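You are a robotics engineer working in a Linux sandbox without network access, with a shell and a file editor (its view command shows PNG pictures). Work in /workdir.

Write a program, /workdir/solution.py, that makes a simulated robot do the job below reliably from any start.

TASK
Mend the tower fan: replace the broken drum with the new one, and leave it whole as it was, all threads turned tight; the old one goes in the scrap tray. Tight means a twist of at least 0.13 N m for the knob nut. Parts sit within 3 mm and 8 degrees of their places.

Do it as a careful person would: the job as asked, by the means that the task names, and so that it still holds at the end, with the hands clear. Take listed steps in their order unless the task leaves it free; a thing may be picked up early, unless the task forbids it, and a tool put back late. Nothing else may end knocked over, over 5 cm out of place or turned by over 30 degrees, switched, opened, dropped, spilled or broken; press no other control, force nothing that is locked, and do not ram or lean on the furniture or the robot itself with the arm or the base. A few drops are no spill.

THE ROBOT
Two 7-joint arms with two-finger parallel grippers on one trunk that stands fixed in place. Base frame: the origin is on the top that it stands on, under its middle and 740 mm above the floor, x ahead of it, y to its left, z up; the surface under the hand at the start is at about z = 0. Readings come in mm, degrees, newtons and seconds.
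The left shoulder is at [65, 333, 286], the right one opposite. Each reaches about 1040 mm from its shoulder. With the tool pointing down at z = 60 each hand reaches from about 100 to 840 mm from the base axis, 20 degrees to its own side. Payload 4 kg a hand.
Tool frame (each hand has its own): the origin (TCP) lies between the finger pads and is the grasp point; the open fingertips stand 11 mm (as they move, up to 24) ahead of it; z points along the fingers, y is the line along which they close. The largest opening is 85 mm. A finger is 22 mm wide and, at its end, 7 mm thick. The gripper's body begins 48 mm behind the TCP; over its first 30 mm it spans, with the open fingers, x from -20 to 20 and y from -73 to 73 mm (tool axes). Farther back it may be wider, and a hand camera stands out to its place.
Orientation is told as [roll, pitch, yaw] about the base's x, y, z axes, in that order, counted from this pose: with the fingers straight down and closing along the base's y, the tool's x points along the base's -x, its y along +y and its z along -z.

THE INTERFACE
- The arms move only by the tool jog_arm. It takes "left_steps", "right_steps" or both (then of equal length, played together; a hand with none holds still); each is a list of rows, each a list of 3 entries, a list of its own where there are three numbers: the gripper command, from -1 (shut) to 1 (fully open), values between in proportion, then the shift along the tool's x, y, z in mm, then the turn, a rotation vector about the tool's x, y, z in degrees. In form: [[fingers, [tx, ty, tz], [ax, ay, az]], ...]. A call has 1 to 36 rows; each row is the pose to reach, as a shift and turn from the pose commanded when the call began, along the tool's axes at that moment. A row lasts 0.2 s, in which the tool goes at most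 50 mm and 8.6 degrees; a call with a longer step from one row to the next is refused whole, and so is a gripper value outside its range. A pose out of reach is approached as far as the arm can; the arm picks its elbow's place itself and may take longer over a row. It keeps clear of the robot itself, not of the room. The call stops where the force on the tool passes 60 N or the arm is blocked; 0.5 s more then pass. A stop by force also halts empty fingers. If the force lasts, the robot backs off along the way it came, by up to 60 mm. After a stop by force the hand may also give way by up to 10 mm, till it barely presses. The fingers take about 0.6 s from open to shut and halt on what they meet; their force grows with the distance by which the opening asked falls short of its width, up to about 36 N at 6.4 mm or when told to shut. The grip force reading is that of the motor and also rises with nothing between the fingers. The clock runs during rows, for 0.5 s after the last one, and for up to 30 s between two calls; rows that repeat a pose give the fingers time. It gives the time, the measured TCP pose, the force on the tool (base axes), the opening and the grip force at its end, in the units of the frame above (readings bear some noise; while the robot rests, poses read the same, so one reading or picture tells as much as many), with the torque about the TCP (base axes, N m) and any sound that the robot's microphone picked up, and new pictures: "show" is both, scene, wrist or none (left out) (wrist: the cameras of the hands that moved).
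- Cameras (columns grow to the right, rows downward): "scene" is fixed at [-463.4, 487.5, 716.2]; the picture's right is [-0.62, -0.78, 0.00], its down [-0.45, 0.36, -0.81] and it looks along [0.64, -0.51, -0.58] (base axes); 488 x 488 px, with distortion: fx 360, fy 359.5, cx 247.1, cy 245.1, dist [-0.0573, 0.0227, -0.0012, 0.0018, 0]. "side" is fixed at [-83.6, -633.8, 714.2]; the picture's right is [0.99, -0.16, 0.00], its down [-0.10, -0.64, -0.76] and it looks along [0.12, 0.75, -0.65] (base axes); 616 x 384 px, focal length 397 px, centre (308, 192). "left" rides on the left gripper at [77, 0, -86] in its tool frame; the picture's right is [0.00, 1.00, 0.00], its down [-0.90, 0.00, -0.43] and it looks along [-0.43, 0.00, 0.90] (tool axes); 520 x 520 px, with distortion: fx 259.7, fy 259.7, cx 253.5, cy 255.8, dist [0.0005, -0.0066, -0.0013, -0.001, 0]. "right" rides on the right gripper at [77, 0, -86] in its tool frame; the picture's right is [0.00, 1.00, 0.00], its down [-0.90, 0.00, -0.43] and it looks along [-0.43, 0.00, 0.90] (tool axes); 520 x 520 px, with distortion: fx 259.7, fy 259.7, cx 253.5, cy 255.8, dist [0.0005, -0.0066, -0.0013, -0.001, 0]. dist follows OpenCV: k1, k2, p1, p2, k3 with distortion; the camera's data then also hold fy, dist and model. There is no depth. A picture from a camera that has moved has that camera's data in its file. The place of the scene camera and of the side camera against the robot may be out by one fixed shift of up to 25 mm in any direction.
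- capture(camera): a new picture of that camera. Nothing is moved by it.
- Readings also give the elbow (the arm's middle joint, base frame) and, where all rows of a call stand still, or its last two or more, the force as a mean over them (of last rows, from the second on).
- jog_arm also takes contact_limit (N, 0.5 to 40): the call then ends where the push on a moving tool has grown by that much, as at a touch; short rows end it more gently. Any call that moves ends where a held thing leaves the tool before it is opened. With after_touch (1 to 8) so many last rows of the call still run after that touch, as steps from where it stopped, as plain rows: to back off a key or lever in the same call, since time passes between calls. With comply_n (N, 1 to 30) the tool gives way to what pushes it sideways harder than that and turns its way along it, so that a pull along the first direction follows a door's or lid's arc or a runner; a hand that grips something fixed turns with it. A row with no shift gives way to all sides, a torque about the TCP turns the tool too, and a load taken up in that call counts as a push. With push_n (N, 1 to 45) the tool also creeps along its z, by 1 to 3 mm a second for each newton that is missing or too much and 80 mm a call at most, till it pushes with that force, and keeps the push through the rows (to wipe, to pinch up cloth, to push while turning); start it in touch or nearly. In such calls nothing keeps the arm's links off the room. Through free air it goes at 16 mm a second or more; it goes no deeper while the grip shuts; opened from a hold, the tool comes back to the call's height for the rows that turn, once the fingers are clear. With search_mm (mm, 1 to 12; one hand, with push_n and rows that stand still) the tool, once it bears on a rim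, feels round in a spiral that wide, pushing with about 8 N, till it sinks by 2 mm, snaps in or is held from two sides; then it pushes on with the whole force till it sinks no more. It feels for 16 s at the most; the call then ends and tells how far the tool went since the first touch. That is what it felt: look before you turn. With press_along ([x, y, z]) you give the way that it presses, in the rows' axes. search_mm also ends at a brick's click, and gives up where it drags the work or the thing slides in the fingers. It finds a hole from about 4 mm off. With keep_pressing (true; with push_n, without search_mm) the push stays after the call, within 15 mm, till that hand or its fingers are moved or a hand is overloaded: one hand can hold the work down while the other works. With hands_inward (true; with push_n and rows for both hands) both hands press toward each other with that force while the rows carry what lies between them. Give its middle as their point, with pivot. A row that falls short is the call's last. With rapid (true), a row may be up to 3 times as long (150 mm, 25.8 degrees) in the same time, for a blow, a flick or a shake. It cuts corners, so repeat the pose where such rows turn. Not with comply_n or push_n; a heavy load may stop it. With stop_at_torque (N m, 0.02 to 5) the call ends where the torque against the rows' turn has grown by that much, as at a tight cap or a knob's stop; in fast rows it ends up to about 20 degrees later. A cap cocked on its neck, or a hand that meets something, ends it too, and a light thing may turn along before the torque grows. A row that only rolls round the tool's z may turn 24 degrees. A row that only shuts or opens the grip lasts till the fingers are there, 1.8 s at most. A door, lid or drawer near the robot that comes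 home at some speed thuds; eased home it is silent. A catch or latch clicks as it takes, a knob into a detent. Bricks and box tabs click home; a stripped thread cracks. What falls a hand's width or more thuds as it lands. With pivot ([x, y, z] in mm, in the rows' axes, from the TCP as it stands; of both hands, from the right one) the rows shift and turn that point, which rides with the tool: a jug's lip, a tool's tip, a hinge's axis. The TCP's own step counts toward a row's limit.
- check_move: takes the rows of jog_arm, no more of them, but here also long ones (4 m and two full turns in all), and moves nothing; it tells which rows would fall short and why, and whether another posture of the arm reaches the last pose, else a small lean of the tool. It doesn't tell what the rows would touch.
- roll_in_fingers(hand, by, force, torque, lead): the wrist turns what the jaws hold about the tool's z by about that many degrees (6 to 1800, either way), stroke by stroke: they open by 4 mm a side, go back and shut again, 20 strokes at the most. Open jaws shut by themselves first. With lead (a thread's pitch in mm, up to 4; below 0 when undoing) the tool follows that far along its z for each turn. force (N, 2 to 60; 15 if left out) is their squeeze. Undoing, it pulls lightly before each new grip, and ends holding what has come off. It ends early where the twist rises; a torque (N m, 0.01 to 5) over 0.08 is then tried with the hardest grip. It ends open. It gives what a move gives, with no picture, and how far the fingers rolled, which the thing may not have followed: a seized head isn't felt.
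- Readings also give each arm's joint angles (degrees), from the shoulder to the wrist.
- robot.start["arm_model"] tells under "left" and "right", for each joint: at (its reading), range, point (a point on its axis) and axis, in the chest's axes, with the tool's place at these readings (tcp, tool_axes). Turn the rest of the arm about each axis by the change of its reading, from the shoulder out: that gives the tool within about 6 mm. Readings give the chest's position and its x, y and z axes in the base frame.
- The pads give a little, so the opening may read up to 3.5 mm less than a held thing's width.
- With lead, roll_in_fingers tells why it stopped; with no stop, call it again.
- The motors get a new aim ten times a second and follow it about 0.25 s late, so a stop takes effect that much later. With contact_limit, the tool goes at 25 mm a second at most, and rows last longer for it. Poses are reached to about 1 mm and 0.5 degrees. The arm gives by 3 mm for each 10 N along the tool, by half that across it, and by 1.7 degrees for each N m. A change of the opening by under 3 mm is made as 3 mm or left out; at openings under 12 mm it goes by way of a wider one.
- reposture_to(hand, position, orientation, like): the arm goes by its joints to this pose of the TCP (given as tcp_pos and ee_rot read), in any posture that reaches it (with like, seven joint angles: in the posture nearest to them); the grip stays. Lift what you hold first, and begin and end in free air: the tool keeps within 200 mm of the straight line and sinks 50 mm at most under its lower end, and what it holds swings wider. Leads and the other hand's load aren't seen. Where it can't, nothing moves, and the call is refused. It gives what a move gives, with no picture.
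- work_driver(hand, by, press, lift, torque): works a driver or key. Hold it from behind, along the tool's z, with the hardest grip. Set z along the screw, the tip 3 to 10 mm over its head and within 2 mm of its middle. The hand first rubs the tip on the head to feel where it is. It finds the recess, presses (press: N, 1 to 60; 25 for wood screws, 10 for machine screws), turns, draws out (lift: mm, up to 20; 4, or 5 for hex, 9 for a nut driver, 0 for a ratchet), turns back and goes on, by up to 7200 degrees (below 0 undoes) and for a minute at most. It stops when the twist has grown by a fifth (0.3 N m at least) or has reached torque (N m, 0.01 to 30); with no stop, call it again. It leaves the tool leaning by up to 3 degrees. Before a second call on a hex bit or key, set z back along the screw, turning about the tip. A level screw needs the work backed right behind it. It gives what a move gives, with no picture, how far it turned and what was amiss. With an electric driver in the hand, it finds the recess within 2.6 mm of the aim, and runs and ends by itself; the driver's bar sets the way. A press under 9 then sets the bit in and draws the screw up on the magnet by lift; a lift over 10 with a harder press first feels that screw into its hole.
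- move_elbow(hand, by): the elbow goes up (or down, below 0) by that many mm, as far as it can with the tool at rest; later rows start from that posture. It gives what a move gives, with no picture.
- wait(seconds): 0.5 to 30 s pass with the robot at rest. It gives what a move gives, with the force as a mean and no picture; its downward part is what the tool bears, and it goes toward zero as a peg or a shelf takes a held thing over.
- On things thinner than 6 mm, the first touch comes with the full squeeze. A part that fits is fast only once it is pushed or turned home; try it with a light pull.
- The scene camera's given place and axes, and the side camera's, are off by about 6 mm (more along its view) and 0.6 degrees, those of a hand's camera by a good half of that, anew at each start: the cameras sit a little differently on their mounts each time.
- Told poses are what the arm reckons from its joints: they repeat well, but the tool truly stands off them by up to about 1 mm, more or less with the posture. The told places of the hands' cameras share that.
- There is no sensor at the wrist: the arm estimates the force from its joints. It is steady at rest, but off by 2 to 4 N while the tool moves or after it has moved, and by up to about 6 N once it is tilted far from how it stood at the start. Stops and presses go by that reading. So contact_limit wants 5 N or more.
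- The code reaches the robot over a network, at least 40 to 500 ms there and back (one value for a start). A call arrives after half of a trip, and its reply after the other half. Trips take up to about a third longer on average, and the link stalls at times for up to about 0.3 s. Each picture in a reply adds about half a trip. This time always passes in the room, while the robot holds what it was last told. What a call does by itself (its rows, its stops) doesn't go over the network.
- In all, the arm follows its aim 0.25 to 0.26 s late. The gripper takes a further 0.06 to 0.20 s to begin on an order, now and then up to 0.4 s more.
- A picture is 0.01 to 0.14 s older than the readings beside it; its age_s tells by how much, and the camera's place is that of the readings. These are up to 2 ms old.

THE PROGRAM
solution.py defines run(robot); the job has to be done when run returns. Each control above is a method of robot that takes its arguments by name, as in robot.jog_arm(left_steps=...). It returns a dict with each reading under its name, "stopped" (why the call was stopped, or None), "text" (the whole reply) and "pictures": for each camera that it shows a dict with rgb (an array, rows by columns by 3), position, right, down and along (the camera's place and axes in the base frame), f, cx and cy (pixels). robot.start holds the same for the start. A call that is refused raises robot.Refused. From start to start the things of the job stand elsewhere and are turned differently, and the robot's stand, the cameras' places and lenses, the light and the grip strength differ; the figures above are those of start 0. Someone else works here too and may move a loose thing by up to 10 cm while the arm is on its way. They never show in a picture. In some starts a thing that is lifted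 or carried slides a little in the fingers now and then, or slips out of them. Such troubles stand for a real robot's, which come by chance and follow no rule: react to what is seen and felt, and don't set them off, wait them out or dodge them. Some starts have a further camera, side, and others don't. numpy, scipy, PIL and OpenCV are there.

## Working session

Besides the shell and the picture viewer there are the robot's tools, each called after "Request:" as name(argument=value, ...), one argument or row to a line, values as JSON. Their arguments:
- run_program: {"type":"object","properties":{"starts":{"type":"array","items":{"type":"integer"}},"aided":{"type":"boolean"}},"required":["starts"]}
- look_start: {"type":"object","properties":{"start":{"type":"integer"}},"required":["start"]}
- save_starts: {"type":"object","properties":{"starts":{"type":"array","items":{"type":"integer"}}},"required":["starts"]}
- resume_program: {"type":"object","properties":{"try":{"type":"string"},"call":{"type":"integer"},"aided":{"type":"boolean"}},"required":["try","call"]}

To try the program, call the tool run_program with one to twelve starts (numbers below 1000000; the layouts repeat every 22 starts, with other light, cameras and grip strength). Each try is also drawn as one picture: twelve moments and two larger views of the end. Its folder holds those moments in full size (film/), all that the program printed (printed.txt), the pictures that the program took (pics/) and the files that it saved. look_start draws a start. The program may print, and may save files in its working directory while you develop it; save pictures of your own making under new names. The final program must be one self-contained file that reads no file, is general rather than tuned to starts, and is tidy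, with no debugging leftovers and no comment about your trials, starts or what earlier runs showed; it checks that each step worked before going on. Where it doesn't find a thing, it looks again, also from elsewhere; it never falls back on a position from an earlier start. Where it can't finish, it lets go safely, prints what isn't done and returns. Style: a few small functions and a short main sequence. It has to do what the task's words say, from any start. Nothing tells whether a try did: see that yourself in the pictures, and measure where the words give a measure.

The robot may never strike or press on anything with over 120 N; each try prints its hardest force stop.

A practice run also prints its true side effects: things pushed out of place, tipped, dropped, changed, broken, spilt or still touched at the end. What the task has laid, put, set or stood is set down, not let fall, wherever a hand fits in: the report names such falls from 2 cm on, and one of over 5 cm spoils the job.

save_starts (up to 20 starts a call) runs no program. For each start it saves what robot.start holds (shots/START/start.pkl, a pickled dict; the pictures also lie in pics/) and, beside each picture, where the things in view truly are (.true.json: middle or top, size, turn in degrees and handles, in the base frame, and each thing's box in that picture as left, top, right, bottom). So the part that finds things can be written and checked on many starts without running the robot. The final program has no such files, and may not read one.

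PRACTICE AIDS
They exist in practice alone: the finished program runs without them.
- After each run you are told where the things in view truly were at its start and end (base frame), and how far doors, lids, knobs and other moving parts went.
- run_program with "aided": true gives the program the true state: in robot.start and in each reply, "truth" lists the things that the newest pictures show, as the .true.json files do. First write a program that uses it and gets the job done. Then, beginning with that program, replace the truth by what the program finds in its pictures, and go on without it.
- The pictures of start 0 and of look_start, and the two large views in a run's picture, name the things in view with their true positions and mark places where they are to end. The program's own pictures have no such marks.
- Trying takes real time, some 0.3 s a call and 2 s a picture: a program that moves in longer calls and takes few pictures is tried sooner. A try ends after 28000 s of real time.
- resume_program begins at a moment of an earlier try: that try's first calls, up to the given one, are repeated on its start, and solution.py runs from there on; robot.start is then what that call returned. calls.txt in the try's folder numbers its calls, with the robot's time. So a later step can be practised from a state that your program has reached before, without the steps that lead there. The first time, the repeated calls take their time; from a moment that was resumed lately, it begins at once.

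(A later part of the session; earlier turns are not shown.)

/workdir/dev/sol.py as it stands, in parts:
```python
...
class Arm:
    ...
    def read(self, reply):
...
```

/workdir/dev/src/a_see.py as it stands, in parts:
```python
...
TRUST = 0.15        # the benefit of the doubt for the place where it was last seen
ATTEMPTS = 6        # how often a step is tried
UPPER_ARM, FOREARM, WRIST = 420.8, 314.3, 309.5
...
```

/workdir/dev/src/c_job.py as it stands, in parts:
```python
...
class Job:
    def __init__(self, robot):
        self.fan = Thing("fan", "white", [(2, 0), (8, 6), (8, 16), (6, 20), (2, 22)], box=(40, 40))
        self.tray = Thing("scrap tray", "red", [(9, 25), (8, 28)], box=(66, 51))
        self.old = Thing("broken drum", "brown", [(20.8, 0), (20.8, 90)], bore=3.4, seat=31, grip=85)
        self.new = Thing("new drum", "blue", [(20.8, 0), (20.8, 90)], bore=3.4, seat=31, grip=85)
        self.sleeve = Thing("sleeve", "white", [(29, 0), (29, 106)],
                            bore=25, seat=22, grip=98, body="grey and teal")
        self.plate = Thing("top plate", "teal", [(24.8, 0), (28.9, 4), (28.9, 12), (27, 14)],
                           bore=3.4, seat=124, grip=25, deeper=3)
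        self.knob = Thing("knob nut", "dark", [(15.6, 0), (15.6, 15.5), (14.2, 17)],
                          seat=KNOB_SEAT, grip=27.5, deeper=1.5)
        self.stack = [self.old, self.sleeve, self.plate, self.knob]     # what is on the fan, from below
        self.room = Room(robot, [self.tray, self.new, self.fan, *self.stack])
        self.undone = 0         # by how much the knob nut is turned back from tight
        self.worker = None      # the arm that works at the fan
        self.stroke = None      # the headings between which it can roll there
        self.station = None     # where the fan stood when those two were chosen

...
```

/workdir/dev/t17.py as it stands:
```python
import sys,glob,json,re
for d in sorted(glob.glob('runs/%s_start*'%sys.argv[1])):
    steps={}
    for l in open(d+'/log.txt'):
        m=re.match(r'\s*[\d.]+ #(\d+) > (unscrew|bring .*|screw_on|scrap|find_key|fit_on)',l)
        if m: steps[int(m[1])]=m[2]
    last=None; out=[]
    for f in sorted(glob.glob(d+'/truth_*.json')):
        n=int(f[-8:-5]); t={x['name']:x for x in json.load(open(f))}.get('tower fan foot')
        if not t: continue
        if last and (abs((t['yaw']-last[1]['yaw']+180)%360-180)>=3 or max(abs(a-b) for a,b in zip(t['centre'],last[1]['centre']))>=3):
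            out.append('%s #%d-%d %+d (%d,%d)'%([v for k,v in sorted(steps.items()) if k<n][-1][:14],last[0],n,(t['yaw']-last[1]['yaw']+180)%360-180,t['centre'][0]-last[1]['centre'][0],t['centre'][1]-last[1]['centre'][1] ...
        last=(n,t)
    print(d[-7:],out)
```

Request:
run_program(
  starts=[141,144,152,153,154,155,156,157,158,159,160,161],
  aided=true,
)

```text
start 141: the program ran to its end; ended at 607 s after 318 calls; force stops 0; side effects: none; picture: runs/042_start141/film.png
truly, at the start (base frame, mm): tower fan foot middle [145.0, 55.0, 74.0], turned 73.0 degrees; drum middle [147.0, 165.0, 45.0], turned -61.0 degrees; louvre sleeve middle [145.0, 55.0, 75.0], turned 73.0 degrees; top plate middle [145.0, 55.0, 131.0], turned 73.0 degrees; knob nut middle [145.0, 55.0, 147.0], turned 73.0 degrees; scrap tray top [0.0, 172.0, 4.0], turned -87.0 degrees
truly, at the end (base frame, mm): tower fan foot middle [143.0, 57.0, 74.0], turned 71.0 degrees; drum middle [143.0, 57.0, 76.0], turned -71.0 degrees; louvre sleeve middle [142.0, 57.0, 75.0], turned 69.0 degrees; top plate middle [143.0, 57.0, 131.0], turned 146.0 degrees; knob nut middle [143.0, 57.0, 147.0], turned -132.0 degrees; broken drum middle [0.0, 173.0, 49.0], turned 153.0 degrees; scrap tray top [0.0, 172.0, 4.0], turned -87.0 degrees; scrap tray middle [0.0, 172.0, 14.0], turned -87.0 degrees
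Trouble: the top plate isn't where it was

start 144: the program ran to its end; ended at 648 s after 384 calls; force stops 0; side effects: none; picture: runs/042_start144/film.png
truly, at the start (base frame, mm): tower fan foot middle [202.0, 230.0, 74.0], turned -88.0 degrees; drum middle [91.0, 241.0, 45.0], turned -2.0 degrees; louvre sleeve middle [202.0, 230.0, 75.0], turned -88.0 degrees; top plate middle [202.0, 230.0, 131.0], turned -88.0 degrees; knob nut middle [202.0, 230.0, 147.0], turned -88.0 degrees; broken drum middle [202.0, 230.0, 76.0], turned -88.0 degrees; scrap tray top [181.0, -162.0, 4.0], turned -87.0 degrees; tower fan leaflet middle [464.0, 138.0, 133.0], turned -83.0 degrees
truly, at the end (base frame, mm): tower fan foot middle [202.0, 228.0, 74.0], turned -86.0 degrees; drum middle [202.0, 228.0, 76.0], turned 42.0 degrees; louvre sleeve middle [202.0, 228.0, 75.0], turned -86.0 degrees; top plate middle [202.0, 228.0, 131.0], turned -76.0 degrees; knob nut middle [202.0, 228.0, 147.0], turned -145.0 degrees; broken drum middle [192.0, -137.0, 49.0], turned -107.0 degrees; scrap tray top [181.0, -162.0, 4.0], turned -87.0 degrees; scrap tray middle [181.0, -162.0, 14.0], turned -87.0 degrees

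start 152: the program ran to its end; ended at 733 s after 483 calls; force stops 0; side effects: none; picture: runs/042_start152/film.png
truly, at the start (base frame, mm): tower fan foot middle [102.0, 169.0, 74.0], turned -20.0 degrees; drum middle [105.0, 34.0, 45.0], turned 14.0 degrees; louvre sleeve middle [102.0, 169.0, 75.0], turned -20.0 degrees; top plate middle [102.0, 169.0, 131.0], turned -20.0 degrees; knob nut middle [102.0, 169.0, 147.0], turned -20.0 degrees; broken drum middle [102.0, 169.0, 76.0], turned -20.0 degrees; scrap tray top [195.0, -202.0, 4.0], turned -112.0 degrees; tower fan leaflet middle [428.0, 209.0, 133.0], turned -102.0 degrees; scrap tray middle [195.0, -202.0, 14.0], turned -112.0 degrees; blower drum carton middle [500.0, -320.0, 55.0], turned -88.0 degrees
truly, at the end (base frame, mm): tower fan foot middle [104.0, 171.0, 74.0], turned -19.0 degrees; drum middle [104.0, 171.0, 76.0], turned 17.0 degrees; louvre sleeve middle [105.0, 170.0, 75.0], turned -17.0 degrees; top plate middle [105.0, 170.0, 131.0], turned 102.0 degrees; knob nut middle [104.0, 171.0, 147.0], turned -177.0 degrees; broken drum middle [196.0, -199.0, 49.0], turned -2.0 degrees; scrap tray top [195.0, -202.0, 4.0], turned -112.0 degrees; scrap tray middle [195.0, -202.0, 14.0], turned -112.0 degrees; tower fan leaflet middle [428.0, 209.0, 133.0], turned -102.0 degrees

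start 153: the program ran to its end; ended at 677 s after 431 calls; force stops 0; side effects: none; picture: runs/042_start153/film.png
truly, at the start (base frame, mm): tower fan foot middle [149.0, 218.0, 74.0], turned -76.0 degrees; drum middle [307.0, 44.0, 45.0], turned -144.0 degrees; louvre sleeve middle [149.0, 218.0, 75.0], turned -76.0 degrees; top plate middle [149.0, 218.0, 131.0], turned -76.0 degrees; knob nut middle [149.0, 218.0, 147.0], turned -76.0 degrees; broken drum middle [149.0, 218.0, 76.0], turned -76.0 degrees; scrap tray top [66.0, -161.0, 4.0], turned -79.0 degrees; tower fan leaflet middle [426.0, 334.0, 133.0], turned -78.0 degrees; blower drum carton middle [450.0, -270.0, 55.0], turned -88.0 degrees
truly, at the end (base frame, mm): tower fan foot middle [148.0, 220.0, 74.0], turned -75.0 degrees; drum middle [147.0, 220.0, 76.0], turned 171.0 degrees; louvre sleeve middle [147.0, 220.0, 75.0], turned -75.0 degrees; top plate middle [147.0, 220.0, 131.0], turned 76.0 degrees; knob nut middle [148.0, 220.0, 147.0], turned 148.0 degrees; broken drum middle [65.0, -162.0, 49.0], turned -136.0 degrees; scrap tray top [66.0, -161.0, 4.0], turned -79.0 degrees; blower drum carton middle [450.0, -270.0, 55.0], turned -88.0 degrees; scrap tray middle [66.0, -161.0, 14.0], turned -79.0 degrees

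start 154: the program ran to its end; ended at 655 s after 372 calls; force stops 0; side effects: none; picture: runs/042_start154/film.png
truly, at the start (base frame, mm): tower fan foot middle [159.0, 67.0, 74.0], turned -62.0 degrees; drum middle [112.0, 232.0, 45.0], turned -49.0 degrees; louvre sleeve middle [159.0, 67.0, 75.0], turned -62.0 degrees; top plate middle [159.0, 67.0, 131.0], turned -62.0 degrees; knob nut middle [159.0, 67.0, 147.0], turned -62.0 degrees; broken drum middle [159.0, 67.0, 76.0], turned -62.0 degrees; scrap tray top [31.0, -187.0, 4.0], turned -79.0 degrees; tower fan leaflet middle [393.0, 262.0, 133.0], turned -74.0 degrees; blower drum carton middle [450.0, -320.0, 55.0], turned -88.0 degrees
truly, at the end (base frame, mm): tower fan foot middle [160.0, 67.0, 74.0], turned -65.0 degrees; drum middle [160.0, 67.0, 76.0], turned -65.0 degrees; louvre sleeve middle [160.0, 67.0, 75.0], turned -64.0 degrees; top plate middle [160.0, 67.0, 131.0], turned -12.0 degrees; knob nut middle [160.0, 67.0, 147.0], turned -75.0 degrees; broken drum middle [33.0, -187.0, 49.0], turned -160.0 degrees; scrap tray top [31.0, -187.0, 4.0], turned -79.0 degrees; tower fan leaflet middle [393.0, 262.0, 133.0], turned -74.0 degrees; blower drum carton middle [450.0, -320.0, 55.0], turned -88.0 degrees; scrap tray middle [31.0, -187.0, 14.0], turned -79.0 degrees
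Trouble: the right hand finds no way
Trouble: the right hand finds no way

start 155: the program ran to its end; ended at 642 s after 320 calls; force stops 0; side effects: none; picture: runs/042_start155/film.png
truly, at the start (base frame, mm): tower fan foot middle [254.0, 89.0, 74.0], turned -174.0 degrees; drum middle [217.0, -101.0, 45.0], turned -71.0 degrees; louvre sleeve middle [254.0, 89.0, 75.0], turned -174.0 degrees; top plate middle [254.0, 89.0, 131.0], turned -174.0 degrees; knob nut middle [254.0, 89.0, 147.0], turned -174.0 degrees; broken drum middle [254.0, 89.0, 76.0], turned -174.0 degrees; scrap tray top [74.0, -174.0, 4.0], turned -70.0 degrees; tower fan leaflet middle [487.0, 24.0, 133.0], turned -84.0 degrees
truly, at the end (base frame, mm): tower fan foot middle [253.0, 93.0, 74.0], turned -175.0 degrees; drum middle [253.0, 93.0, 76.0], turned -65.0 degrees; louvre sleeve middle [253.0, 92.0, 75.0], turned -174.0 degrees; top plate middle [253.0, 92.0, 131.0], turned -97.0 degrees; knob nut middle [253.0, 93.0, 147.0], turned -171.0 degrees; broken drum middle [77.0, -172.0, 49.0], turned 51.0 degrees; scrap tray top [74.0, -174.0, 4.0], turned -70.0 degrees; tower fan leaflet middle [487.0, 24.0, 133.0], turned -84.0 degrees

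start 156: the program ran to its end; ended at 617 s after 329 calls; force stops 0; side effects: none; picture: runs/042_start156/film.png
truly, at the start (base frame, mm): tower fan foot middle [63.0, 147.0, 74.0], turned 117.0 degrees; drum middle [235.0, 224.0, 45.0], turned 117.0 degrees; louvre sleeve middle [63.0, 147.0, 75.0], turned 117.0 degrees; top plate middle [63.0, 147.0, 131.0], turned 117.0 degrees; knob nut middle [63.0, 147.0, 147.0], turned 117.0 degrees; broken drum middle [63.0, 147.0, 76.0], turned 117.0 degrees; scrap tray top [186.0, 528.0, 4.0], turned 79.0 degrees; scrap tray middle [186.0, 528.0, 14.0], turned 79.0 degrees
truly, at the end (base frame, mm): tower fan foot middle [63.0, 144.0, 74.0], turned 116.0 degrees; drum middle [62.0, 144.0, 76.0], turned 132.0 degrees; louvre sleeve middle [62.0, 143.0, 75.0], turned 117.0 degrees; top plate middle [63.0, 143.0, 131.0], turned -172.0 degrees; knob nut middle [63.0, 144.0, 147.0], turned 114.0 degrees; broken drum middle [183.0, 523.0, 49.0], turned -141.0 degrees; scrap tray top [186.0, 528.0, 4.0], turned 79.0 degrees; blower drum carton middle [-250.0, 670.0, 55.0], turned 92.0 degrees

start 157: the program ran to its end; ended at 627 s after 331 calls; force stops 0; side effects: none; picture: runs/042_start157/film.png
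truly, at the start (base frame, mm): tower fan foot middle [233.0, -200.0, 74.0], turned -23.0 degrees; drum middle [49.0, -152.0, 45.0], turned 145.0 degrees; louvre sleeve middle [233.0, -200.0, 75.0], turned -23.0 degrees; top plate middle [233.0, -200.0, 131.0], turned -23.0 degrees; knob nut middle [233.0, -200.0, 147.0], turned -23.0 degrees; broken drum middle [233.0, -200.0, 76.0], turned -23.0 degrees; scrap tray top [363.0, -390.0, 4.0], turned 171.0 degrees; tower fan leaflet middle [395.0, -86.0, 133.0], turned -49.0 degrees; scrap tray middle [363.0, -390.0, 14.0], turned 171.0 degrees
truly, at the end (base frame, mm): tower fan foot middle [235.0, -200.0, 74.0], turned -23.0 degrees; drum middle [236.0, -201.0, 76.0], turned 172.0 degrees; louvre sleeve middle [236.0, -200.0, 75.0], turned -22.0 degrees; top plate middle [235.0, -200.0, 131.0], turned 53.0 degrees; knob nut middle [235.0, -200.0, 147.0], turned -39.0 degrees; broken drum middle [362.0, -391.0, 49.0], turned -126.0 degrees; scrap tray top [363.0, -390.0, 4.0], turned 171.0 degrees; tower fan leaflet middle [395.0, -86.0, 133.0], turned -49.0 degrees

start 158: the program ran to its end; ended at 669 s after 363 calls; force stops 0; side effects: none; picture: runs/042_start158/film.png
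truly, at the start (base frame, mm): tower fan foot middle [215.0, -194.0, 74.0], turned -139.0 degrees; drum middle [330.0, -258.0, 45.0], turned 101.0 degrees; louvre sleeve middle [215.0, -194.0, 75.0], turned -139.0 degrees; top plate middle [215.0, -194.0, 131.0], turned -139.0 degrees; knob nut middle [215.0, -194.0, 147.0], turned -139.0 degrees; broken drum middle [215.0, -194.0, 76.0], turned -139.0 degrees; scrap tray top [262.0, -379.0, 4.0], turned -55.0 degrees; tower fan leaflet middle [368.0, -13.0, 133.0], turned -43.0 degrees; scrap tray middle [262.0, -379.0, 14.0], turned -55.0 degrees
truly, at the end (base frame, mm): tower fan foot middle [215.0, -193.0, 74.0], turned -142.0 degrees; drum middle [215.0, -193.0, 76.0], turned 90.0 degrees; louvre sleeve middle [216.0, -193.0, 75.0], turned -142.0 degrees; top plate middle [216.0, -193.0, 131.0], turned -84.0 degrees; knob nut middle [215.0, -193.0, 147.0], turned -144.0 degrees; broken drum middle [262.0, -380.0, 49.0], turned -106.0 degrees; scrap tray top [262.0, -379.0, 4.0], turned -55.0 degrees; tower fan leaflet middle [368.0, -13.0, 133.0], turned -43.0 degrees; scrap tray middle [262.0, -379.0, 14.0], turned -55.0 degrees

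start 159: the program ran to its end; ended at 701 s after 351 calls; force stops 0; side effects: none; picture: runs/042_start159/film.png
truly, at the start (base frame, mm): tower fan foot middle [201.0, 175.0, 74.0], turned -93.0 degrees; drum middle [201.0, 30.0, 45.0], turned 112.0 degrees; louvre sleeve middle [201.0, 175.0, 75.0], turned -93.0 degrees; top plate middle [201.0, 175.0, 131.0], turned -93.0 degrees; knob nut middle [201.0, 175.0, 147.0], turned -93.0 degrees; broken drum middle [201.0, 175.0, 76.0], turned -93.0 degrees; scrap tray top [154.0, -174.0, 4.0], turned -104.0 degrees; tower fan leaflet middle [432.0, 186.0, 133.0], turned -71.0 degrees
truly, at the end (base frame, mm): tower fan foot middle [204.0, 178.0, 74.0], turned -94.0 degrees; drum middle [204.0, 178.0, 76.0], turned 116.0 degrees; louvre sleeve middle [205.0, 177.0, 75.0], turned -93.0 degrees; top plate middle [205.0, 178.0, 131.0], turned -20.0 degrees; knob nut middle [204.0, 178.0, 147.0], turned -122.0 degrees; broken drum middle [154.0, -176.0, 49.0], turned -164.0 degrees; scrap tray top [154.0, -174.0, 4.0], turned -104.0 degrees; blower drum carton middle [500.0, -320.0, 55.0], turned -88.0 degrees

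start 160: the program ran to its end; ended at 775 s after 391 calls; force stops 0; side effects: none; picture: runs/042_start160/film.png
truly, at the start (base frame, mm): tower fan foot middle [141.0, -31.0, 74.0], turned 114.0 degrees; drum middle [11.0, -160.0, 45.0], turned 74.0 degrees; louvre sleeve middle [141.0, -31.0, 75.0], turned 114.0 degrees; top plate middle [141.0, -31.0, 131.0], turned 114.0 degrees; knob nut middle [141.0, -31.0, 147.0], turned 114.0 degrees; scrap tray top [157.0, 151.0, 4.0], turned 101.0 degrees
truly, at the end (base frame, mm): tower fan foot middle [144.0, -30.0, 74.0], turned 114.0 degrees; drum middle [144.0, -30.0, 76.0], turned 88.0 degrees; louvre sleeve middle [144.0, -30.0, 75.0], turned 113.0 degrees; top plate middle [144.0, -30.0, 131.0], turned 168.0 degrees; knob nut middle [144.0, -30.0, 147.0], turned 4.0 degrees; broken drum middle [174.0, 129.0, 49.0], turned 161.0 degrees; scrap tray top [157.0, 151.0, 4.0], turned 101.0 degrees; scrap tray middle [157.0, 151.0, 14.0], turned 101.0 degrees; tower fan leaflet middle [-244.0, -139.0, 133.0], turned 85.0 degrees
Trouble: the left hand finds no way
Trouble: the top plate has slipped out of the fingers

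start 161: the program ran to its end; ended at 795 s after 412 calls; force stops 0; side effects: none; picture: runs/042_start161/film.png
truly, at the start (base frame, mm): tower fan foot middle [119.0, -187.0, 74.0], turned -62.0 degrees; drum middle [215.0, -336.0, 45.0], turned 79.0 degrees; louvre sleeve middle [119.0, -187.0, 75.0], turned -62.0 degrees; top plate middle [119.0, -187.0, 131.0], turned -62.0 degrees; knob nut middle [119.0, -187.0, 147.0], turned -62.0 degrees; broken drum middle [119.0, -187.0, 76.0], turned -62.0 degrees; scrap tray top [169.0, -607.0, 4.0], turned -91.0 degrees; tower fan leaflet middle [450.0, -351.0, 133.0], turned -84.0 degrees; scrap tray middle [169.0, -607.0, 14.0], turned -91.0 degrees
truly, at the end (base frame, mm): tower fan foot middle [118.0, -192.0, 74.0], turned -65.0 degrees; drum middle [118.0, -193.0, 76.0], turned 64.0 degrees; louvre sleeve middle [117.0, -192.0, 75.0], turned -64.0 degrees; top plate middle [118.0, -192.0, 131.0], turned 19.0 degrees; knob nut middle [118.0, -192.0, 147.0], turned 161.0 degrees; broken drum middle [167.0, -610.0, 49.0], turned 171.0 degrees; scrap tray top [169.0, -607.0, 4.0], turned -91.0 degrees; scrap tray middle [169.0, -607.0, 14.0], turned -91.0 degrees; blower drum carton middle [500.0, -720.0, 55.0], turned -88.0 degrees; tower fan leaflet middle [450.0, -351.0, 133.0], turned -84.0 degrees
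```

```bash
cd /workdir; cat > dev/t29.py <<'E'
import glob,re,sys
for d in sorted(glob.glob('runs/%s_start*'%sys.argv[1])):
    L=open(d+'/log.txt').read().split('\n'); o=[];st=None
    for l in L:
        if '> fit_on' in l: st='fan'
        if '> set_down' in l: st='bench'
        m=re.search(r"= lower (top plate|knob nut) (\S+)",l)
        if m: o.append('%s@%s %s'%(m[1][:4],st,m[2]))
        m=re.search(r"= (hold|watch_slide) (top plate|knob nut) .*inhand \[.*?, .*?, (.*?)\] y\S+ t(\S+)",l)
        if m: o.append('%s %s'%(m[1][0],m[3]))
    print(d[10:],' '.join(o))
E
python3 dev/t29.py 042; grep -B10 -A3 "TROUBLE.*slipped" runs/042_start160/log.txt | cut -c1-190;  grep -B6 "TROUBLE" runs/042_start154/log.txt | cut -c1-230; python3 dev/t17.py 042
```

```text
tart141 h 27.6 w 27.7 w 27.7 knob@bench -0.5 h 24.9 w 25.7 top @bench -0.9 h 21.9 w 21.9 top @fan 1.1 h 26.1 w 26.9 knob@fan -0.7
tart144 h 27.7 w 27.7 w 27.8 knob@bench -0.4 h 25.4 w 25.4 top @bench -0.2 h 22.5 w 23.0 top @fan 0.1 h 26.2 w 26.2 knob@fan -0.3
tart152 h 27.7 w 27.7 w 27.7 knob@bench -0.2 h 24.9 w 25.0 top @bench 0.3 h 22.6 w 22.6 top @fan 1.1 h 26.1 w 26.1 knob@fan -0.1
tart153 h 26.9 w 26.9 w 27.2 knob@bench -0.9 h 25.3 w 25.6 top @bench -0.7 h 22.1 w 22.1 top @fan 0.5 h 26.1 w 26.2 knob@fan 0.2
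tart154 h 27.3 w 27.3 w 27.3 knob@bench -0.5 h 25.5 w 26.3 top @bench -0.8 h 22.2 w 22.4 top @fan 0.8 h 26.4 w 26.4 knob@fan 0.2
tart155 h 26.9 w 26.9 w 26.9 knob@bench -0.5 h 25.8 w 26.0 top @bench -0.6 h 22.2 w 22.7 top @fan 0.9 h 26.4 w 26.4 knob@fan -0.4
tart156 h 27.9 w 28.1 w 28.1 knob@bench -0.5 h 25.0 w 25.5 top @bench -0.8 h 21.5 w 21.5 top @fan 2.3 h 25.5 w 25.9 knob@fan 0.2
tart157 h 27.2 w 27.2 w 27.8 knob@bench -1.0 h 25.3 w 25.6 top @bench -0.3 h 22.2 w 22.3 top @fan 0.9 h 26.1 w 26.1 knob@fan -0.2
tart158 h 27.3 w 27.9 w 27.9 knob@bench -0.9 h 25.2 w 27.6 w 27.6 top @bench -2.5 h 22.0 w 22.6 top @fan 0.4 h 25.9 w 27.5 knob@fan 0.6
tart159 h 25.9 w 26.4 w 26.5 knob@bench -0.8 h 25.0 w 25.9 top @bench -1.0 h 22.4 w 23.6 w 23.6 top @fan 20.6 top @fan -1.0 h 26.2 w 26.2 knob@fan 0.1
tart160 h 27.8 w 28.7 w 28.7 knob@bench -1.2 h 25.0 w 27.1 top @bench -1.9 h 22.6 h 21.8 w 22.2 top @bench -0.5 h 22.2 w 26.2 top @fan -0.4 h 26.3 w 26.3 knob@fan -0.4
tart161 h 27.2 w 27.8 w 27.8 knob@bench -0.8 h 25.2 w 27.5 top @bench 0.7 h 22.0 w 22.2 top @fan 0.3 h 26.5 w 26.5 knob@fan 0.5
 317.1 #146    jog_ l 5 {'contact_limit': 8} ([-0.1, -0.1, 24.9], [-0.0, -0.0, 0.0]) -> [201.1, -250.2, 67.1] [0.0, 0.2, -129.8] F [0.0, -0.8, -0.7] Tz -0.1 w 82.4 q [77, 52, 2, 70, -2, 58, 
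 319.6 #147    jog_ l 9 {'contact_limit': 8} ([-0.1, -0.0, 41.0], [-0.0, -0.0, 0.0]) -> [200.8, -250.4, 25.8] [0.0, 0.2, -129.8] F [-0.1, 0.2, -0.6] Tz -0.02 w 82.4 q [78, 55, 2, 72, -2, 53,
 320.6 #148    jog_ l 1  ([0.0, -0.0, 4.0], [-0.0, -0.0, 0.0]) -> [200.5, -250.6, 22.1] [0.0, -0.2, -130.2] F [0.9, -0.7, -0.8] Tz -0.06 w 82.4 q [77, 56, 2, 72, -2, 52, -124]  
 320.6 #149    capture left
 320.6 #149    fit [('top plate', '[200.8, -250.1, 0.0] y40.0 t0.0', 0.96)] 
 323.1 #150    jog_ l 1  ([0.0, 0.0, 0.0], [0.0, 0.0, 0.0]) -> [200.8, -250.7, 22.6] [0.0, -0.2, -130.2] F [1.1, -0.7, -0.6] Tz -0.03 w 57.6 q [77, 56, 2, 72, -2, 52, -124]  
 323.1 #151    capture left
 323.1 #151    fit [('top plate', '[201.2, -250.0, 0.0] y40.0 t0.0', 0.86)] 
 323.1 #151 = hold top plate [201.2, -250.0, -0.0] y40.0 t0.0 inhand [0.8, -0.2, 22.6] y9.8 t0.2 TRUE [201.0, -251.0] z0.0 y-173.0 t0 cpu 0.1
 325.5 #152    jog_ l 4  ([-0.3, 0.2, -50.4], [0.0, -0.0, 0.0]) -> [200.8, -250.2, 72.3] [0.0, -0.2, -130.3] F [-0.8, -1.3, 0.1] Tz 0.03 w 20.9 q [77, 52, 2, 70, -2, 58, -124] STOP stopped i
 325.5 #152 ! TROUBLE in bring the top plate has slipped out of the fingers
 326.8 #153    jog_ l 1  ([0.0, 0.0, 0.0], [0.0, 0.0, 0.0]) -> [200.8, -250.4, 72.4] [0.1, -0.2, -130.3] F [-0.7, -1.2, 0.2] Tz 0.09 w 44.3 q [77, 51, 2, 70, -2, 58, -124]  
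 328.8 #154    jog_ l 6  ([-0.5, 0.1, -100.1], [-0.0, -0.0, -0.0]) -> [200.6, -250.3, 172.7] [0.1, -0.2, -130.2] F [0.2, -0.9, -0.2] Tz 0.03 w 44.3 q [78, 45, 3, 64, -2, 71, -124]  
 328.8 #154 > take_stock
 343.6 #187    CHECK right hand would fall short: row 5 (row 5: the arm would meet the robot's body; short by 21.0 mm and 4.0 degrees; another posture of the arm reaches the last pose)
 346.4 #188    move r 0 {'by': 250}  -> [42.4, -158.5, 151.4] [0.3, -25.2, -109.5] F [1.0, 1.0, 0.9] Tz -0.24 w 66.4 q [112, 18, 33, 130, -14, 62, 3]  ['right hand out of reach, approached as far as the arm can: row 1']
 346.4 #188 = route right 13 rows to [85.0, 563.0, 155.0, -95.0, 0.0] cost [0.0, 0.0, 0.0, 0.0, 3.2] z [181, 206, 212, 184, 155] cpu 0.7
 346.4 #189    CHECK right hand would fall short: row 5 (row 5: the arm would meet the other arm; short by 6.0 mm and 1.0 degrees; another posture of the arm reaches the last pose)
 346.4 #189 = route right 13 rows to [85.0, 563.0, 155.0, -95.0, 0.0] cost [0.0, 0.0, 0.0, 0.0, 3.2] z [163, 182, 178, 174, 155] cpu 0.9
 346.4 #190    CHECK right hand would fall short: row 5 (row 5: the arm would meet the robot's body; short by 12.0 mm and 2.0 degrees; another posture of the arm reaches the last pose)
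 346.4 #190 ! TROUBLE in approach the right hand finds no way
--
 353.7 #195    CHECK right hand would fall short: row 4, 5 (row 4: the arm would meet the other arm; short by 6.0 mm and 2.0 degrees; another posture of the arm reaches the last pose)
 355.8 #196    move r 0 {'by': 250}  -> [109.4, 36.4, 205.9] [0.1, -7.4, -21.8] F [0.6, 0.6, 0.2] Tz -0.08 w 66.4 q [105, 17, 21, 108, 1, 58, 73]  ['right hand out of reach, approached as far as the arm can: row 1']
 355.8 #196 = route right 12 rows to [85.0, 563.0, 155.0, 155.0, 0.0] cost [0.0, 0.0, 0.0, 3.8] z [203, 191, 169, 155] cpu 0.8
 355.8 #197    CHECK right hand would fall short: row 4, 5 (row 4: the arm would meet the other arm; short by 6.0 mm and 2.0 degrees; another posture of the arm reaches the last pose)
 355.8 #197 = route right 12 rows to [85.0, 563.0, 155.0, 155.0, 0.0] cost [0.0, 0.0, 0.0, 3.8] z [215, 194, 168, 155] cpu 0.8
 355.8 #198    CHECK right hand would fall short: row 4, 5 (row 4: the arm would meet the other arm; short by 5.0 mm and 2.0 degrees; another posture of the arm reaches the last pose)
 355.8 #198 ! TROUBLE in approach the right hand finds no way
tart141 ['fit_on #248-312 -5 (-2,1)']
tart144 ['unscrew #36-118 +4 (0,-1)']
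tart152 []
tart153 ['unscrew #34-130 +3 (-2,1)']
tart154 ['unscrew #43-95 +5 (2,0)', 'fit_on #296-366 -8 (-1,0)']
tart155 ['unscrew #37-89 +5 (0,1)', 'fit_on #249-314 -6 (-1,3)']
tart156 ['fit_on #256-321 -2 (0,-3)']
tart157 ['unscrew #38-90 +4 (2,-1)', 'fit_on #259-326 -4 (0,0)']
tart158 ['fit_on #252-358 -4 (0,2)']
tart159 []
tart160 ['unscrew #52-104 +4 (1,0)', 'fit_on #298-386 -4 (2,1)']
tart161 ['unscrew #35-131 +2 (1,-3)', 'fit_on #302-407 -5 (-2,-2)']
```

```bash
cd /workdir; awk '{n=substr($2,2)+0; if(n>=180&&n<=215)print}' runs/042_start154/log.txt | grep -vE "fit |weigh|capture" | cut -c1-215; echo; grep -B8 -m1 "TROUBLE" runs/042_start160/log.txt | cut -c1-215
```

```text
 333.4 #180 = sight broken drum True [33.4, -187.2, 4.0] y-69.6 t0.0 TRUE [33.0, -187.0] z4.0 y-160.0 t0 cpu 0.1
 333.4 #180 > bring new drum on_fan
 333.4 #180 = plan new drum cost 4.3 right [0.0, 0.0, 85.0] y-10.0 t0.0 cpu 0.0
 333.4 #180 > approach right new drum 
 333.4 #180 > stand_by left 
 333.4 #180 = route left 23 rows to [40.0, 540.0, 390.0, 90.0, 0.0] cost [0.0, 0.0, 0.0, 0.0, 0.0, 0.0, 0.0, 0.0] z [333, 351, 369, 386, 393, 399, 399, 390] cpu 0.7
 337.9 #182    jog_ l 12  ([76.4, -91.9, -67.2], [-0.0, -0.0, -89.0]) -> [423.0, 641.6, 388.2] [0.0, -0.2, -131.2] F [2.7, 1.1, -0.1] Tz -0.09 w 85.3 q [-13, 27, 50, 63, -21, 98, 9]  
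 340.9 #184    jog_ l 11  ([59.6, 14.5, -1.8], [-0.0, 0.0, -81.0]) -> [473.4, 676.8, 390.4] [-0.1, -0.1, -50.0] F [1.4, 0.3, -0.3] Tz -0.07 w 85.3 q [-17, 40, 64, 46, -38, 109, -70]  
 343.6 #185    move l 0 {'by': 250}  -> [473.3, 676.8, 390.5] [0.0, 0.0, -50.0] F [1.8, 1.0, -2.0] Tz 0.0 w 85.3 q [-36, 33, 11, 45, -6, 102, -86]  ['left hand out of reach, approached as far as the arm can: row 1']
 343.6 #185 = route right 13 rows to [85.0, 563.0, 155.0, -95.0, 0.0] cost [0.0, 0.0, 0.0, 0.0, 3.2] z [154, 166, 165, 160, 155] cpu 0.9
 343.6 #186    CHECK right hand would fall short: row 5 (row 5: the arm would meet the robot's body; short by 12.0 mm and 2.0 degrees; another posture of the arm reaches the last pose)
 343.6 #186 = route right 14 rows to [85.0, 563.0, 155.0, -95.0, 0.0] cost [0.0, 0.0, 0.0, 0.0, 3.2] z [183, 202, 204, 195, 155] cpu 0.8
 343.6 #187    CHECK right hand would fall short: row 5 (row 5: the arm would meet the robot's body; short by 21.0 mm and 4.0 degrees; another posture of the arm reaches the last pose)
 346.4 #188    move r 0 {'by': 250}  -> [42.4, -158.5, 151.4] [0.3, -25.2, -109.5] F [1.0, 1.0, 0.9] Tz -0.24 w 66.4 q [112, 18, 33, 130, -14, 62, 3]  ['right hand out of reach, approached as far as the arm can: row
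 346.4 #188 = route right 13 rows to [85.0, 563.0, 155.0, -95.0, 0.0] cost [0.0, 0.0, 0.0, 0.0, 3.2] z [181, 206, 212, 184, 155] cpu 0.7
 346.4 #189    CHECK right hand would fall short: row 5 (row 5: the arm would meet the other arm; short by 6.0 mm and 1.0 degrees; another posture of the arm reaches the last pose)
 346.4 #189 = route right 13 rows to [85.0, 563.0, 155.0, -95.0, 0.0] cost [0.0, 0.0, 0.0, 0.0, 3.2] z [163, 182, 178, 174, 155] cpu 0.9
 346.4 #190    CHECK right hand would fall short: row 5 (row 5: the arm would meet the robot's body; short by 12.0 mm and 2.0 degrees; another posture of the arm reaches the last pose)
 346.4 #190 ! TROUBLE in approach the right hand finds no way
 349.3 #191    jog_ r 3  ([-20.7, 0.2, -44.0], [-0.0, 0.0, 0.0]) -> [43.0, -159.0, 199.9] [0.3, -25.1, -109.4] F [-1.0, 1.9, 1.1] Tz -0.08 w 66.4 q [114, 10, 33, 126, -10, 71, -4]  
 349.3 #191 > take_stock
 349.3 #191 > bring new drum on_fan
 349.3 #191 = plan new drum cost 5.3 right [0.0, 0.0, 85.0] y-120.0 t0.0 cpu 0.0
 349.3 #191 > approach right new drum 
 349.3 #191 = route right 23 rows to [85.0, 563.0, 155.0, 155.0, 0.0] cost [0.0, 0.0, 0.0, 0.0, 0.0, 0.0, 0.0, 3.8] z [211, 224, 217, 209, 202, 194, 182, 155] cpu 1.2
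 353.7 #193    jog_ r 12  ([183.7, -1.2, -93.7], [-24.0, 14.0, -84.0]) -> [109.9, 36.3, 205.9] [-0.1, -7.4, -21.8] F [1.0, 0.7, -0.1] Tz 0.02 w 66.4 q [104, 17, 21, 108, 1, 58, 74]  
 353.7 #194    CHECK right hand would fall short: row 4, 5 (row 4: the arm would meet the other arm; short by 6.0 mm and 1.0 degrees; another posture of the arm reaches the last pose)
 353.7 #194 = route right 12 rows to [85.0, 563.0, 155.0, 155.0, 0.0] cost [0.0, 0.0, 0.0, 3.8] z [218, 216, 170, 155] cpu 1.0
 353.7 #195    CHECK right hand would fall short: row 4, 5 (row 4: the arm would meet the other arm; short by 6.0 mm and 2.0 degrees; another posture of the arm reaches the last pose)
 355.8 #196    move r 0 {'by': 250}  -> [109.4, 36.4, 205.9] [0.1, -7.4, -21.8] F [0.6, 0.6, 0.2] Tz -0.08 w 66.4 q [105, 17, 21, 108, 1, 58, 73]  ['right hand out of reach, approached as far as the arm can: row 1']
 355.8 #196 = route right 12 rows to [85.0, 563.0, 155.0, 155.0, 0.0] cost [0.0, 0.0, 0.0, 3.8] z [203, 191, 169, 155] cpu 0.8
 355.8 #197    CHECK right hand would fall short: row 4, 5 (row 4: the arm would meet the other arm; short by 6.0 mm and 2.0 degrees; another posture of the arm reaches the last pose)
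 355.8 #197 = route right 12 rows to [85.0, 563.0, 155.0, 155.0, 0.0] cost [0.0, 0.0, 0.0, 3.8] z [215, 194, 168, 155] cpu 0.8
 355.8 #198    CHECK right hand would fall short: row 4, 5 (row 4: the arm would meet the other arm; short by 5.0 mm and 2.0 degrees; another posture of the arm reaches the last pose)
 355.8 #198 ! TROUBLE in approach the right hand finds no way
 355.8 #198 > take_stock
 355.8 #198 > bring new drum on_fan
 355.8 #198 = plan new drum cost 20.5 right [0.0, 0.0, 85.0] y-20.0 t0.0 cpu 0.0
 355.8 #198 > relay new drum on_fan
 355.8 #198 = plan new drum cost 2.8 right [0.0, 0.0, 83.3] y-60.0 t25.0 cpu 2.2
 355.8 #198 > approach right new drum 
 355.8 #198 = route right 30 rows to [83.0, 539.0, 147.0, -143.0, -25.0] cost [0.0, 0.0, 0.0, 0.0, 0.0, 0.0, 0.0, 0.0, 0.0, 0.0] z [210, 213, 217, 219, 214, 209, 204, 198, 176, 147] cpu 0.7
 364.7 #200    jog_ r 15  ([-44.2, 35.8, -2.4], [22.0, -6.0, 107.0]) -> [163.0, 53.5, 213.8] [0.1, -16.5, -131.0] F [0.8, 1.4, -1.0] Tz -0.09 w 66.4 q [98, 33, 44, 90, -24, 83, 0]  
 368.4 #202    jog_ r 15  ([104.6, -128.7, 39.2], [39.0, -6.0, 102.0]) -> [124.2, 205.2, 147.1] [0.3, -24.8, 119.9] F [0.3, 0.4, -0.6] Tz -0.09 w 66.4 q [109, 42, 58, 104, -70, 60, -79]  
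 370.4 #203    move r 0 {'by': 250}  -> [124.4, 205.1, 146.8] [0.1, -25.0, 120.2] F [1.6, 0.0, -1.4] Tz -0.05 w 66.4 q [86, 32, 20, 104, -49, 40, -93]  ['right hand out of reach, approached as far as the arm can: ro
 370.4 #204 = sight new drum True [112.7, 230.7, 0.0] y0.0 t0.0 TRUE [112.0, 232.0] z0.0 y-49.0 t0 cpu 0.0
 372.2 #205    jog_ r 5 {'contact_limit': 8} ([1.4, -2.7, 24.4], [0.0, -0.0, 0.0]) -> [122.6, 214.0, 123.8] [0.2, -25.0, 119.6] F [2.3, 1.1, -0.5] Tz 0.2 w 66.4 q [86, 35, 18, 104, -52, 37, -91]  
 374.6 #206    jog_ r 9 {'contact_limit': 8} ([-0.1, 0.1, 41.0], [0.0, 0.0, -0.0]) -> [113.3, 228.7, 87.0] [0.2, -25.0, 119.6] F [1.6, 1.7, -0.3] Tz 0.13 w 66.4 q [85, 39, 15, 103, -56, 33, -88]  
 375.4 #207    jog_ r 1  ([-0.1, -0.1, 4.0], [0.0, 0.0, -0.0]) -> [113.1, 230.8, 83.4] [0.2, -25.0, 119.6] F [1.2, 0.9, 0.4] Tz 0.08 w 66.4 q [85, 40, 15, 102, -56, 33, -88]  
 376.9 #209    jog_ r 1  ([0.0, 0.0, 0.0], [0.0, 0.0, 0.0]) -> [112.9, 230.7, 83.7] [0.2, -25.0, 120.0] F [0.9, 1.0, 0.3] Tz 0.09 w 41.6 q [85, 40, 15, 102, -56, 33, -88]  
 376.9 #210 = hold new drum [112.2, 231.3, 0.0] y-0.0 t0.0 inhand [34.6, 0.1, 76.2] y-62.4 t25.0 TRUE [112.0, 232.0] z0.0 y-49.0 t0 cpu 0.2
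 378.5 #211    jog_ r 4  ([-21.2, -0.0, -45.6], [-0.0, 0.0, -0.0]) -> [113.0, 230.5, 134.0] [0.2, -25.0, 120.0] F [1.2, 1.5, -1.5] Tz -0.07 w 41.6 q [88, 35, 19, 100, -50, 39, -96]  
 378.5 #211 > hold_over right <lambda>
 378.5 #211 = route right 3 rows to [76.0, 572.0, 134.0, -146.0, -25.0] cost [0.3] z [134] cpu 0.8
 383.9 #213    jog_ r 3  ([44.7, -72.7, -21.0], [4.0, -0.0, 9.0]) -> [199.9, 223.9, 133.1] [0.2, -24.9, 110.2] F [1.9, 0.9, -0.9] Tz 0.07 w 41.6 q [81, 36, 21, 99, -51, 40, -96]  
 383.9 #214 = watch_slide new drum [199.4, 224.4, 49.4] y-9.8 t0.1 inhand [34.6, 0.1, 76.2] y-62.4 t25.0 TRUE [199.0, 225.0] z50.0 y-59.0 t0 cpu 0.1
 383.9 #214 > set_down right 
 384.9 #215    jog_ r 1  ([6.2, -0.3, 13.4], [-0.0, -0.0, 0.0]) -> [200.8, 224.4, 118.5] [0.1, -25.0, 109.8] F [0.7, 1.0, -0.5] Tz 0.1 w 41.6 q [80, 37, 20, 100, -53, 38, -95]  

 282.8 #125    jog_ l 3  ([-0.0, 0.0, -44.0], [-0.0, -0.0, -0.0]) -> [142.5, -30.6, 193.3] [0.0, 0.0, -141.9] F [-1.2, -0.6, -1.3] Tz -0.08 w 57.6 q [84, 16, 9, 111, -3, 54, -112]  
 282.8 #125 > hold_over left on_bench
 282.8 #125 > stand_by right 
 282.8 #125 = route right 46 rows to [-130.0, 380.0, 390.0, 90.0, 0.0] cost [1.4, 3.0, 223.1, 162.8, 0.6, 0.0, 0.0, 0.6, 4.0, 2.7, 2.5, 1.5, 2.2, 1.6, 0.5, 0.1] z [400, 434, 426, 414, 401, 387, 373, 358, 342, 325, 3
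 282.8 #125 = route right 54 rows to [-130.0, 380.0, 390.0, 90.0, 0.0] cost [0.1, 2.5, 3.3, 124.4, 198.3, 127.5, 0.3, 0.0, 0.0, 0.0, 1.3, 2.0, 1.5, 1.2, 0.9, 5.0, 2.4, 0.1] z [398, 406, 415, 418, 411, 404, 397, 389,
 286.8 #126    move r 0 {'by': 250}  -> [-125.0, 177.9, 389.3] [-0.1, -0.2, 19.7] F [-1.5, 0.3, -2.5] Tz -0.06 w 85.3 q [102, 35, -20, 44, 12, 102, 84]  ['right hand out of reach, approached as far as the arm can: r
 286.8 #126 = route right 46 rows to [-130.0, 380.0, 390.0, 90.0, 0.0] cost [0.1, 217.0, 159.1, 0.7, 0.2, 0.0, 0.2, 0.5, 0.9, 1.7, 1.9, 1.4, 0.9, 2.7, 2.4, 0.1] z [387, 379, 371, 363, 354, 348, 347, 345, 344, 342, 3
 286.8 #126 = route right 48 rows to [-130.0, 380.0, 390.0, 90.0, 0.0] cost [190.9, 171.3, 1.3, 0.0, 0.0, 0.0, 0.1, 1.1, 2.1, 1.6, 1.3, 0.9, 2.4, 8.2, 2.3, 0.1] z [383, 377, 371, 364, 366, 373, 382, 392, 397, 396, 3
 286.8 #126 ! TROUBLE in stand_by the right hand finds no way
```

```bash
cd /workdir; sed -i 's/grip=25, deeper=3)/grip=25, deeper=2.5)/' dev/src/c_job.py; sed -i 's/^ATTEMPTS = 6 /ATTEMPTS = 8 /' dev/src/a_see.py; grep -n "deeper\|^ATTEMPTS" dev/src/*.py; dev/build.sh final; rm -rf dev/src_043; cp -r dev/src dev/src_043; md5sum solution.py
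```

```text
dev/src/a_see.py:25:ATTEMPTS = 8        # how often a step is tried
dev/src/a_see.py:103:    def __init__(self, name, colour, profile, box=(0, 0), bore=None, seat=None, grip=None, deeper=0, body=None):
dev/src/a_see.py:113:        self.deeper = deeper                                # how much lower the fingers can go on the bench
dev/src/a_see.py:125:        height = self.grip - self.deeper * (self.pose[2, 3] < 10)
dev/src/c_job.py:17:                           bore=3.4, seat=124, grip=25, deeper=2.5)
dev/src/c_job.py:19:                          seat=KNOB_SEAT, grip=27.5, deeper=1.5)
1245 dev/sol.py
5396b2a1c0a2d61a1f34a6a9f0bdde72  solution.py
```

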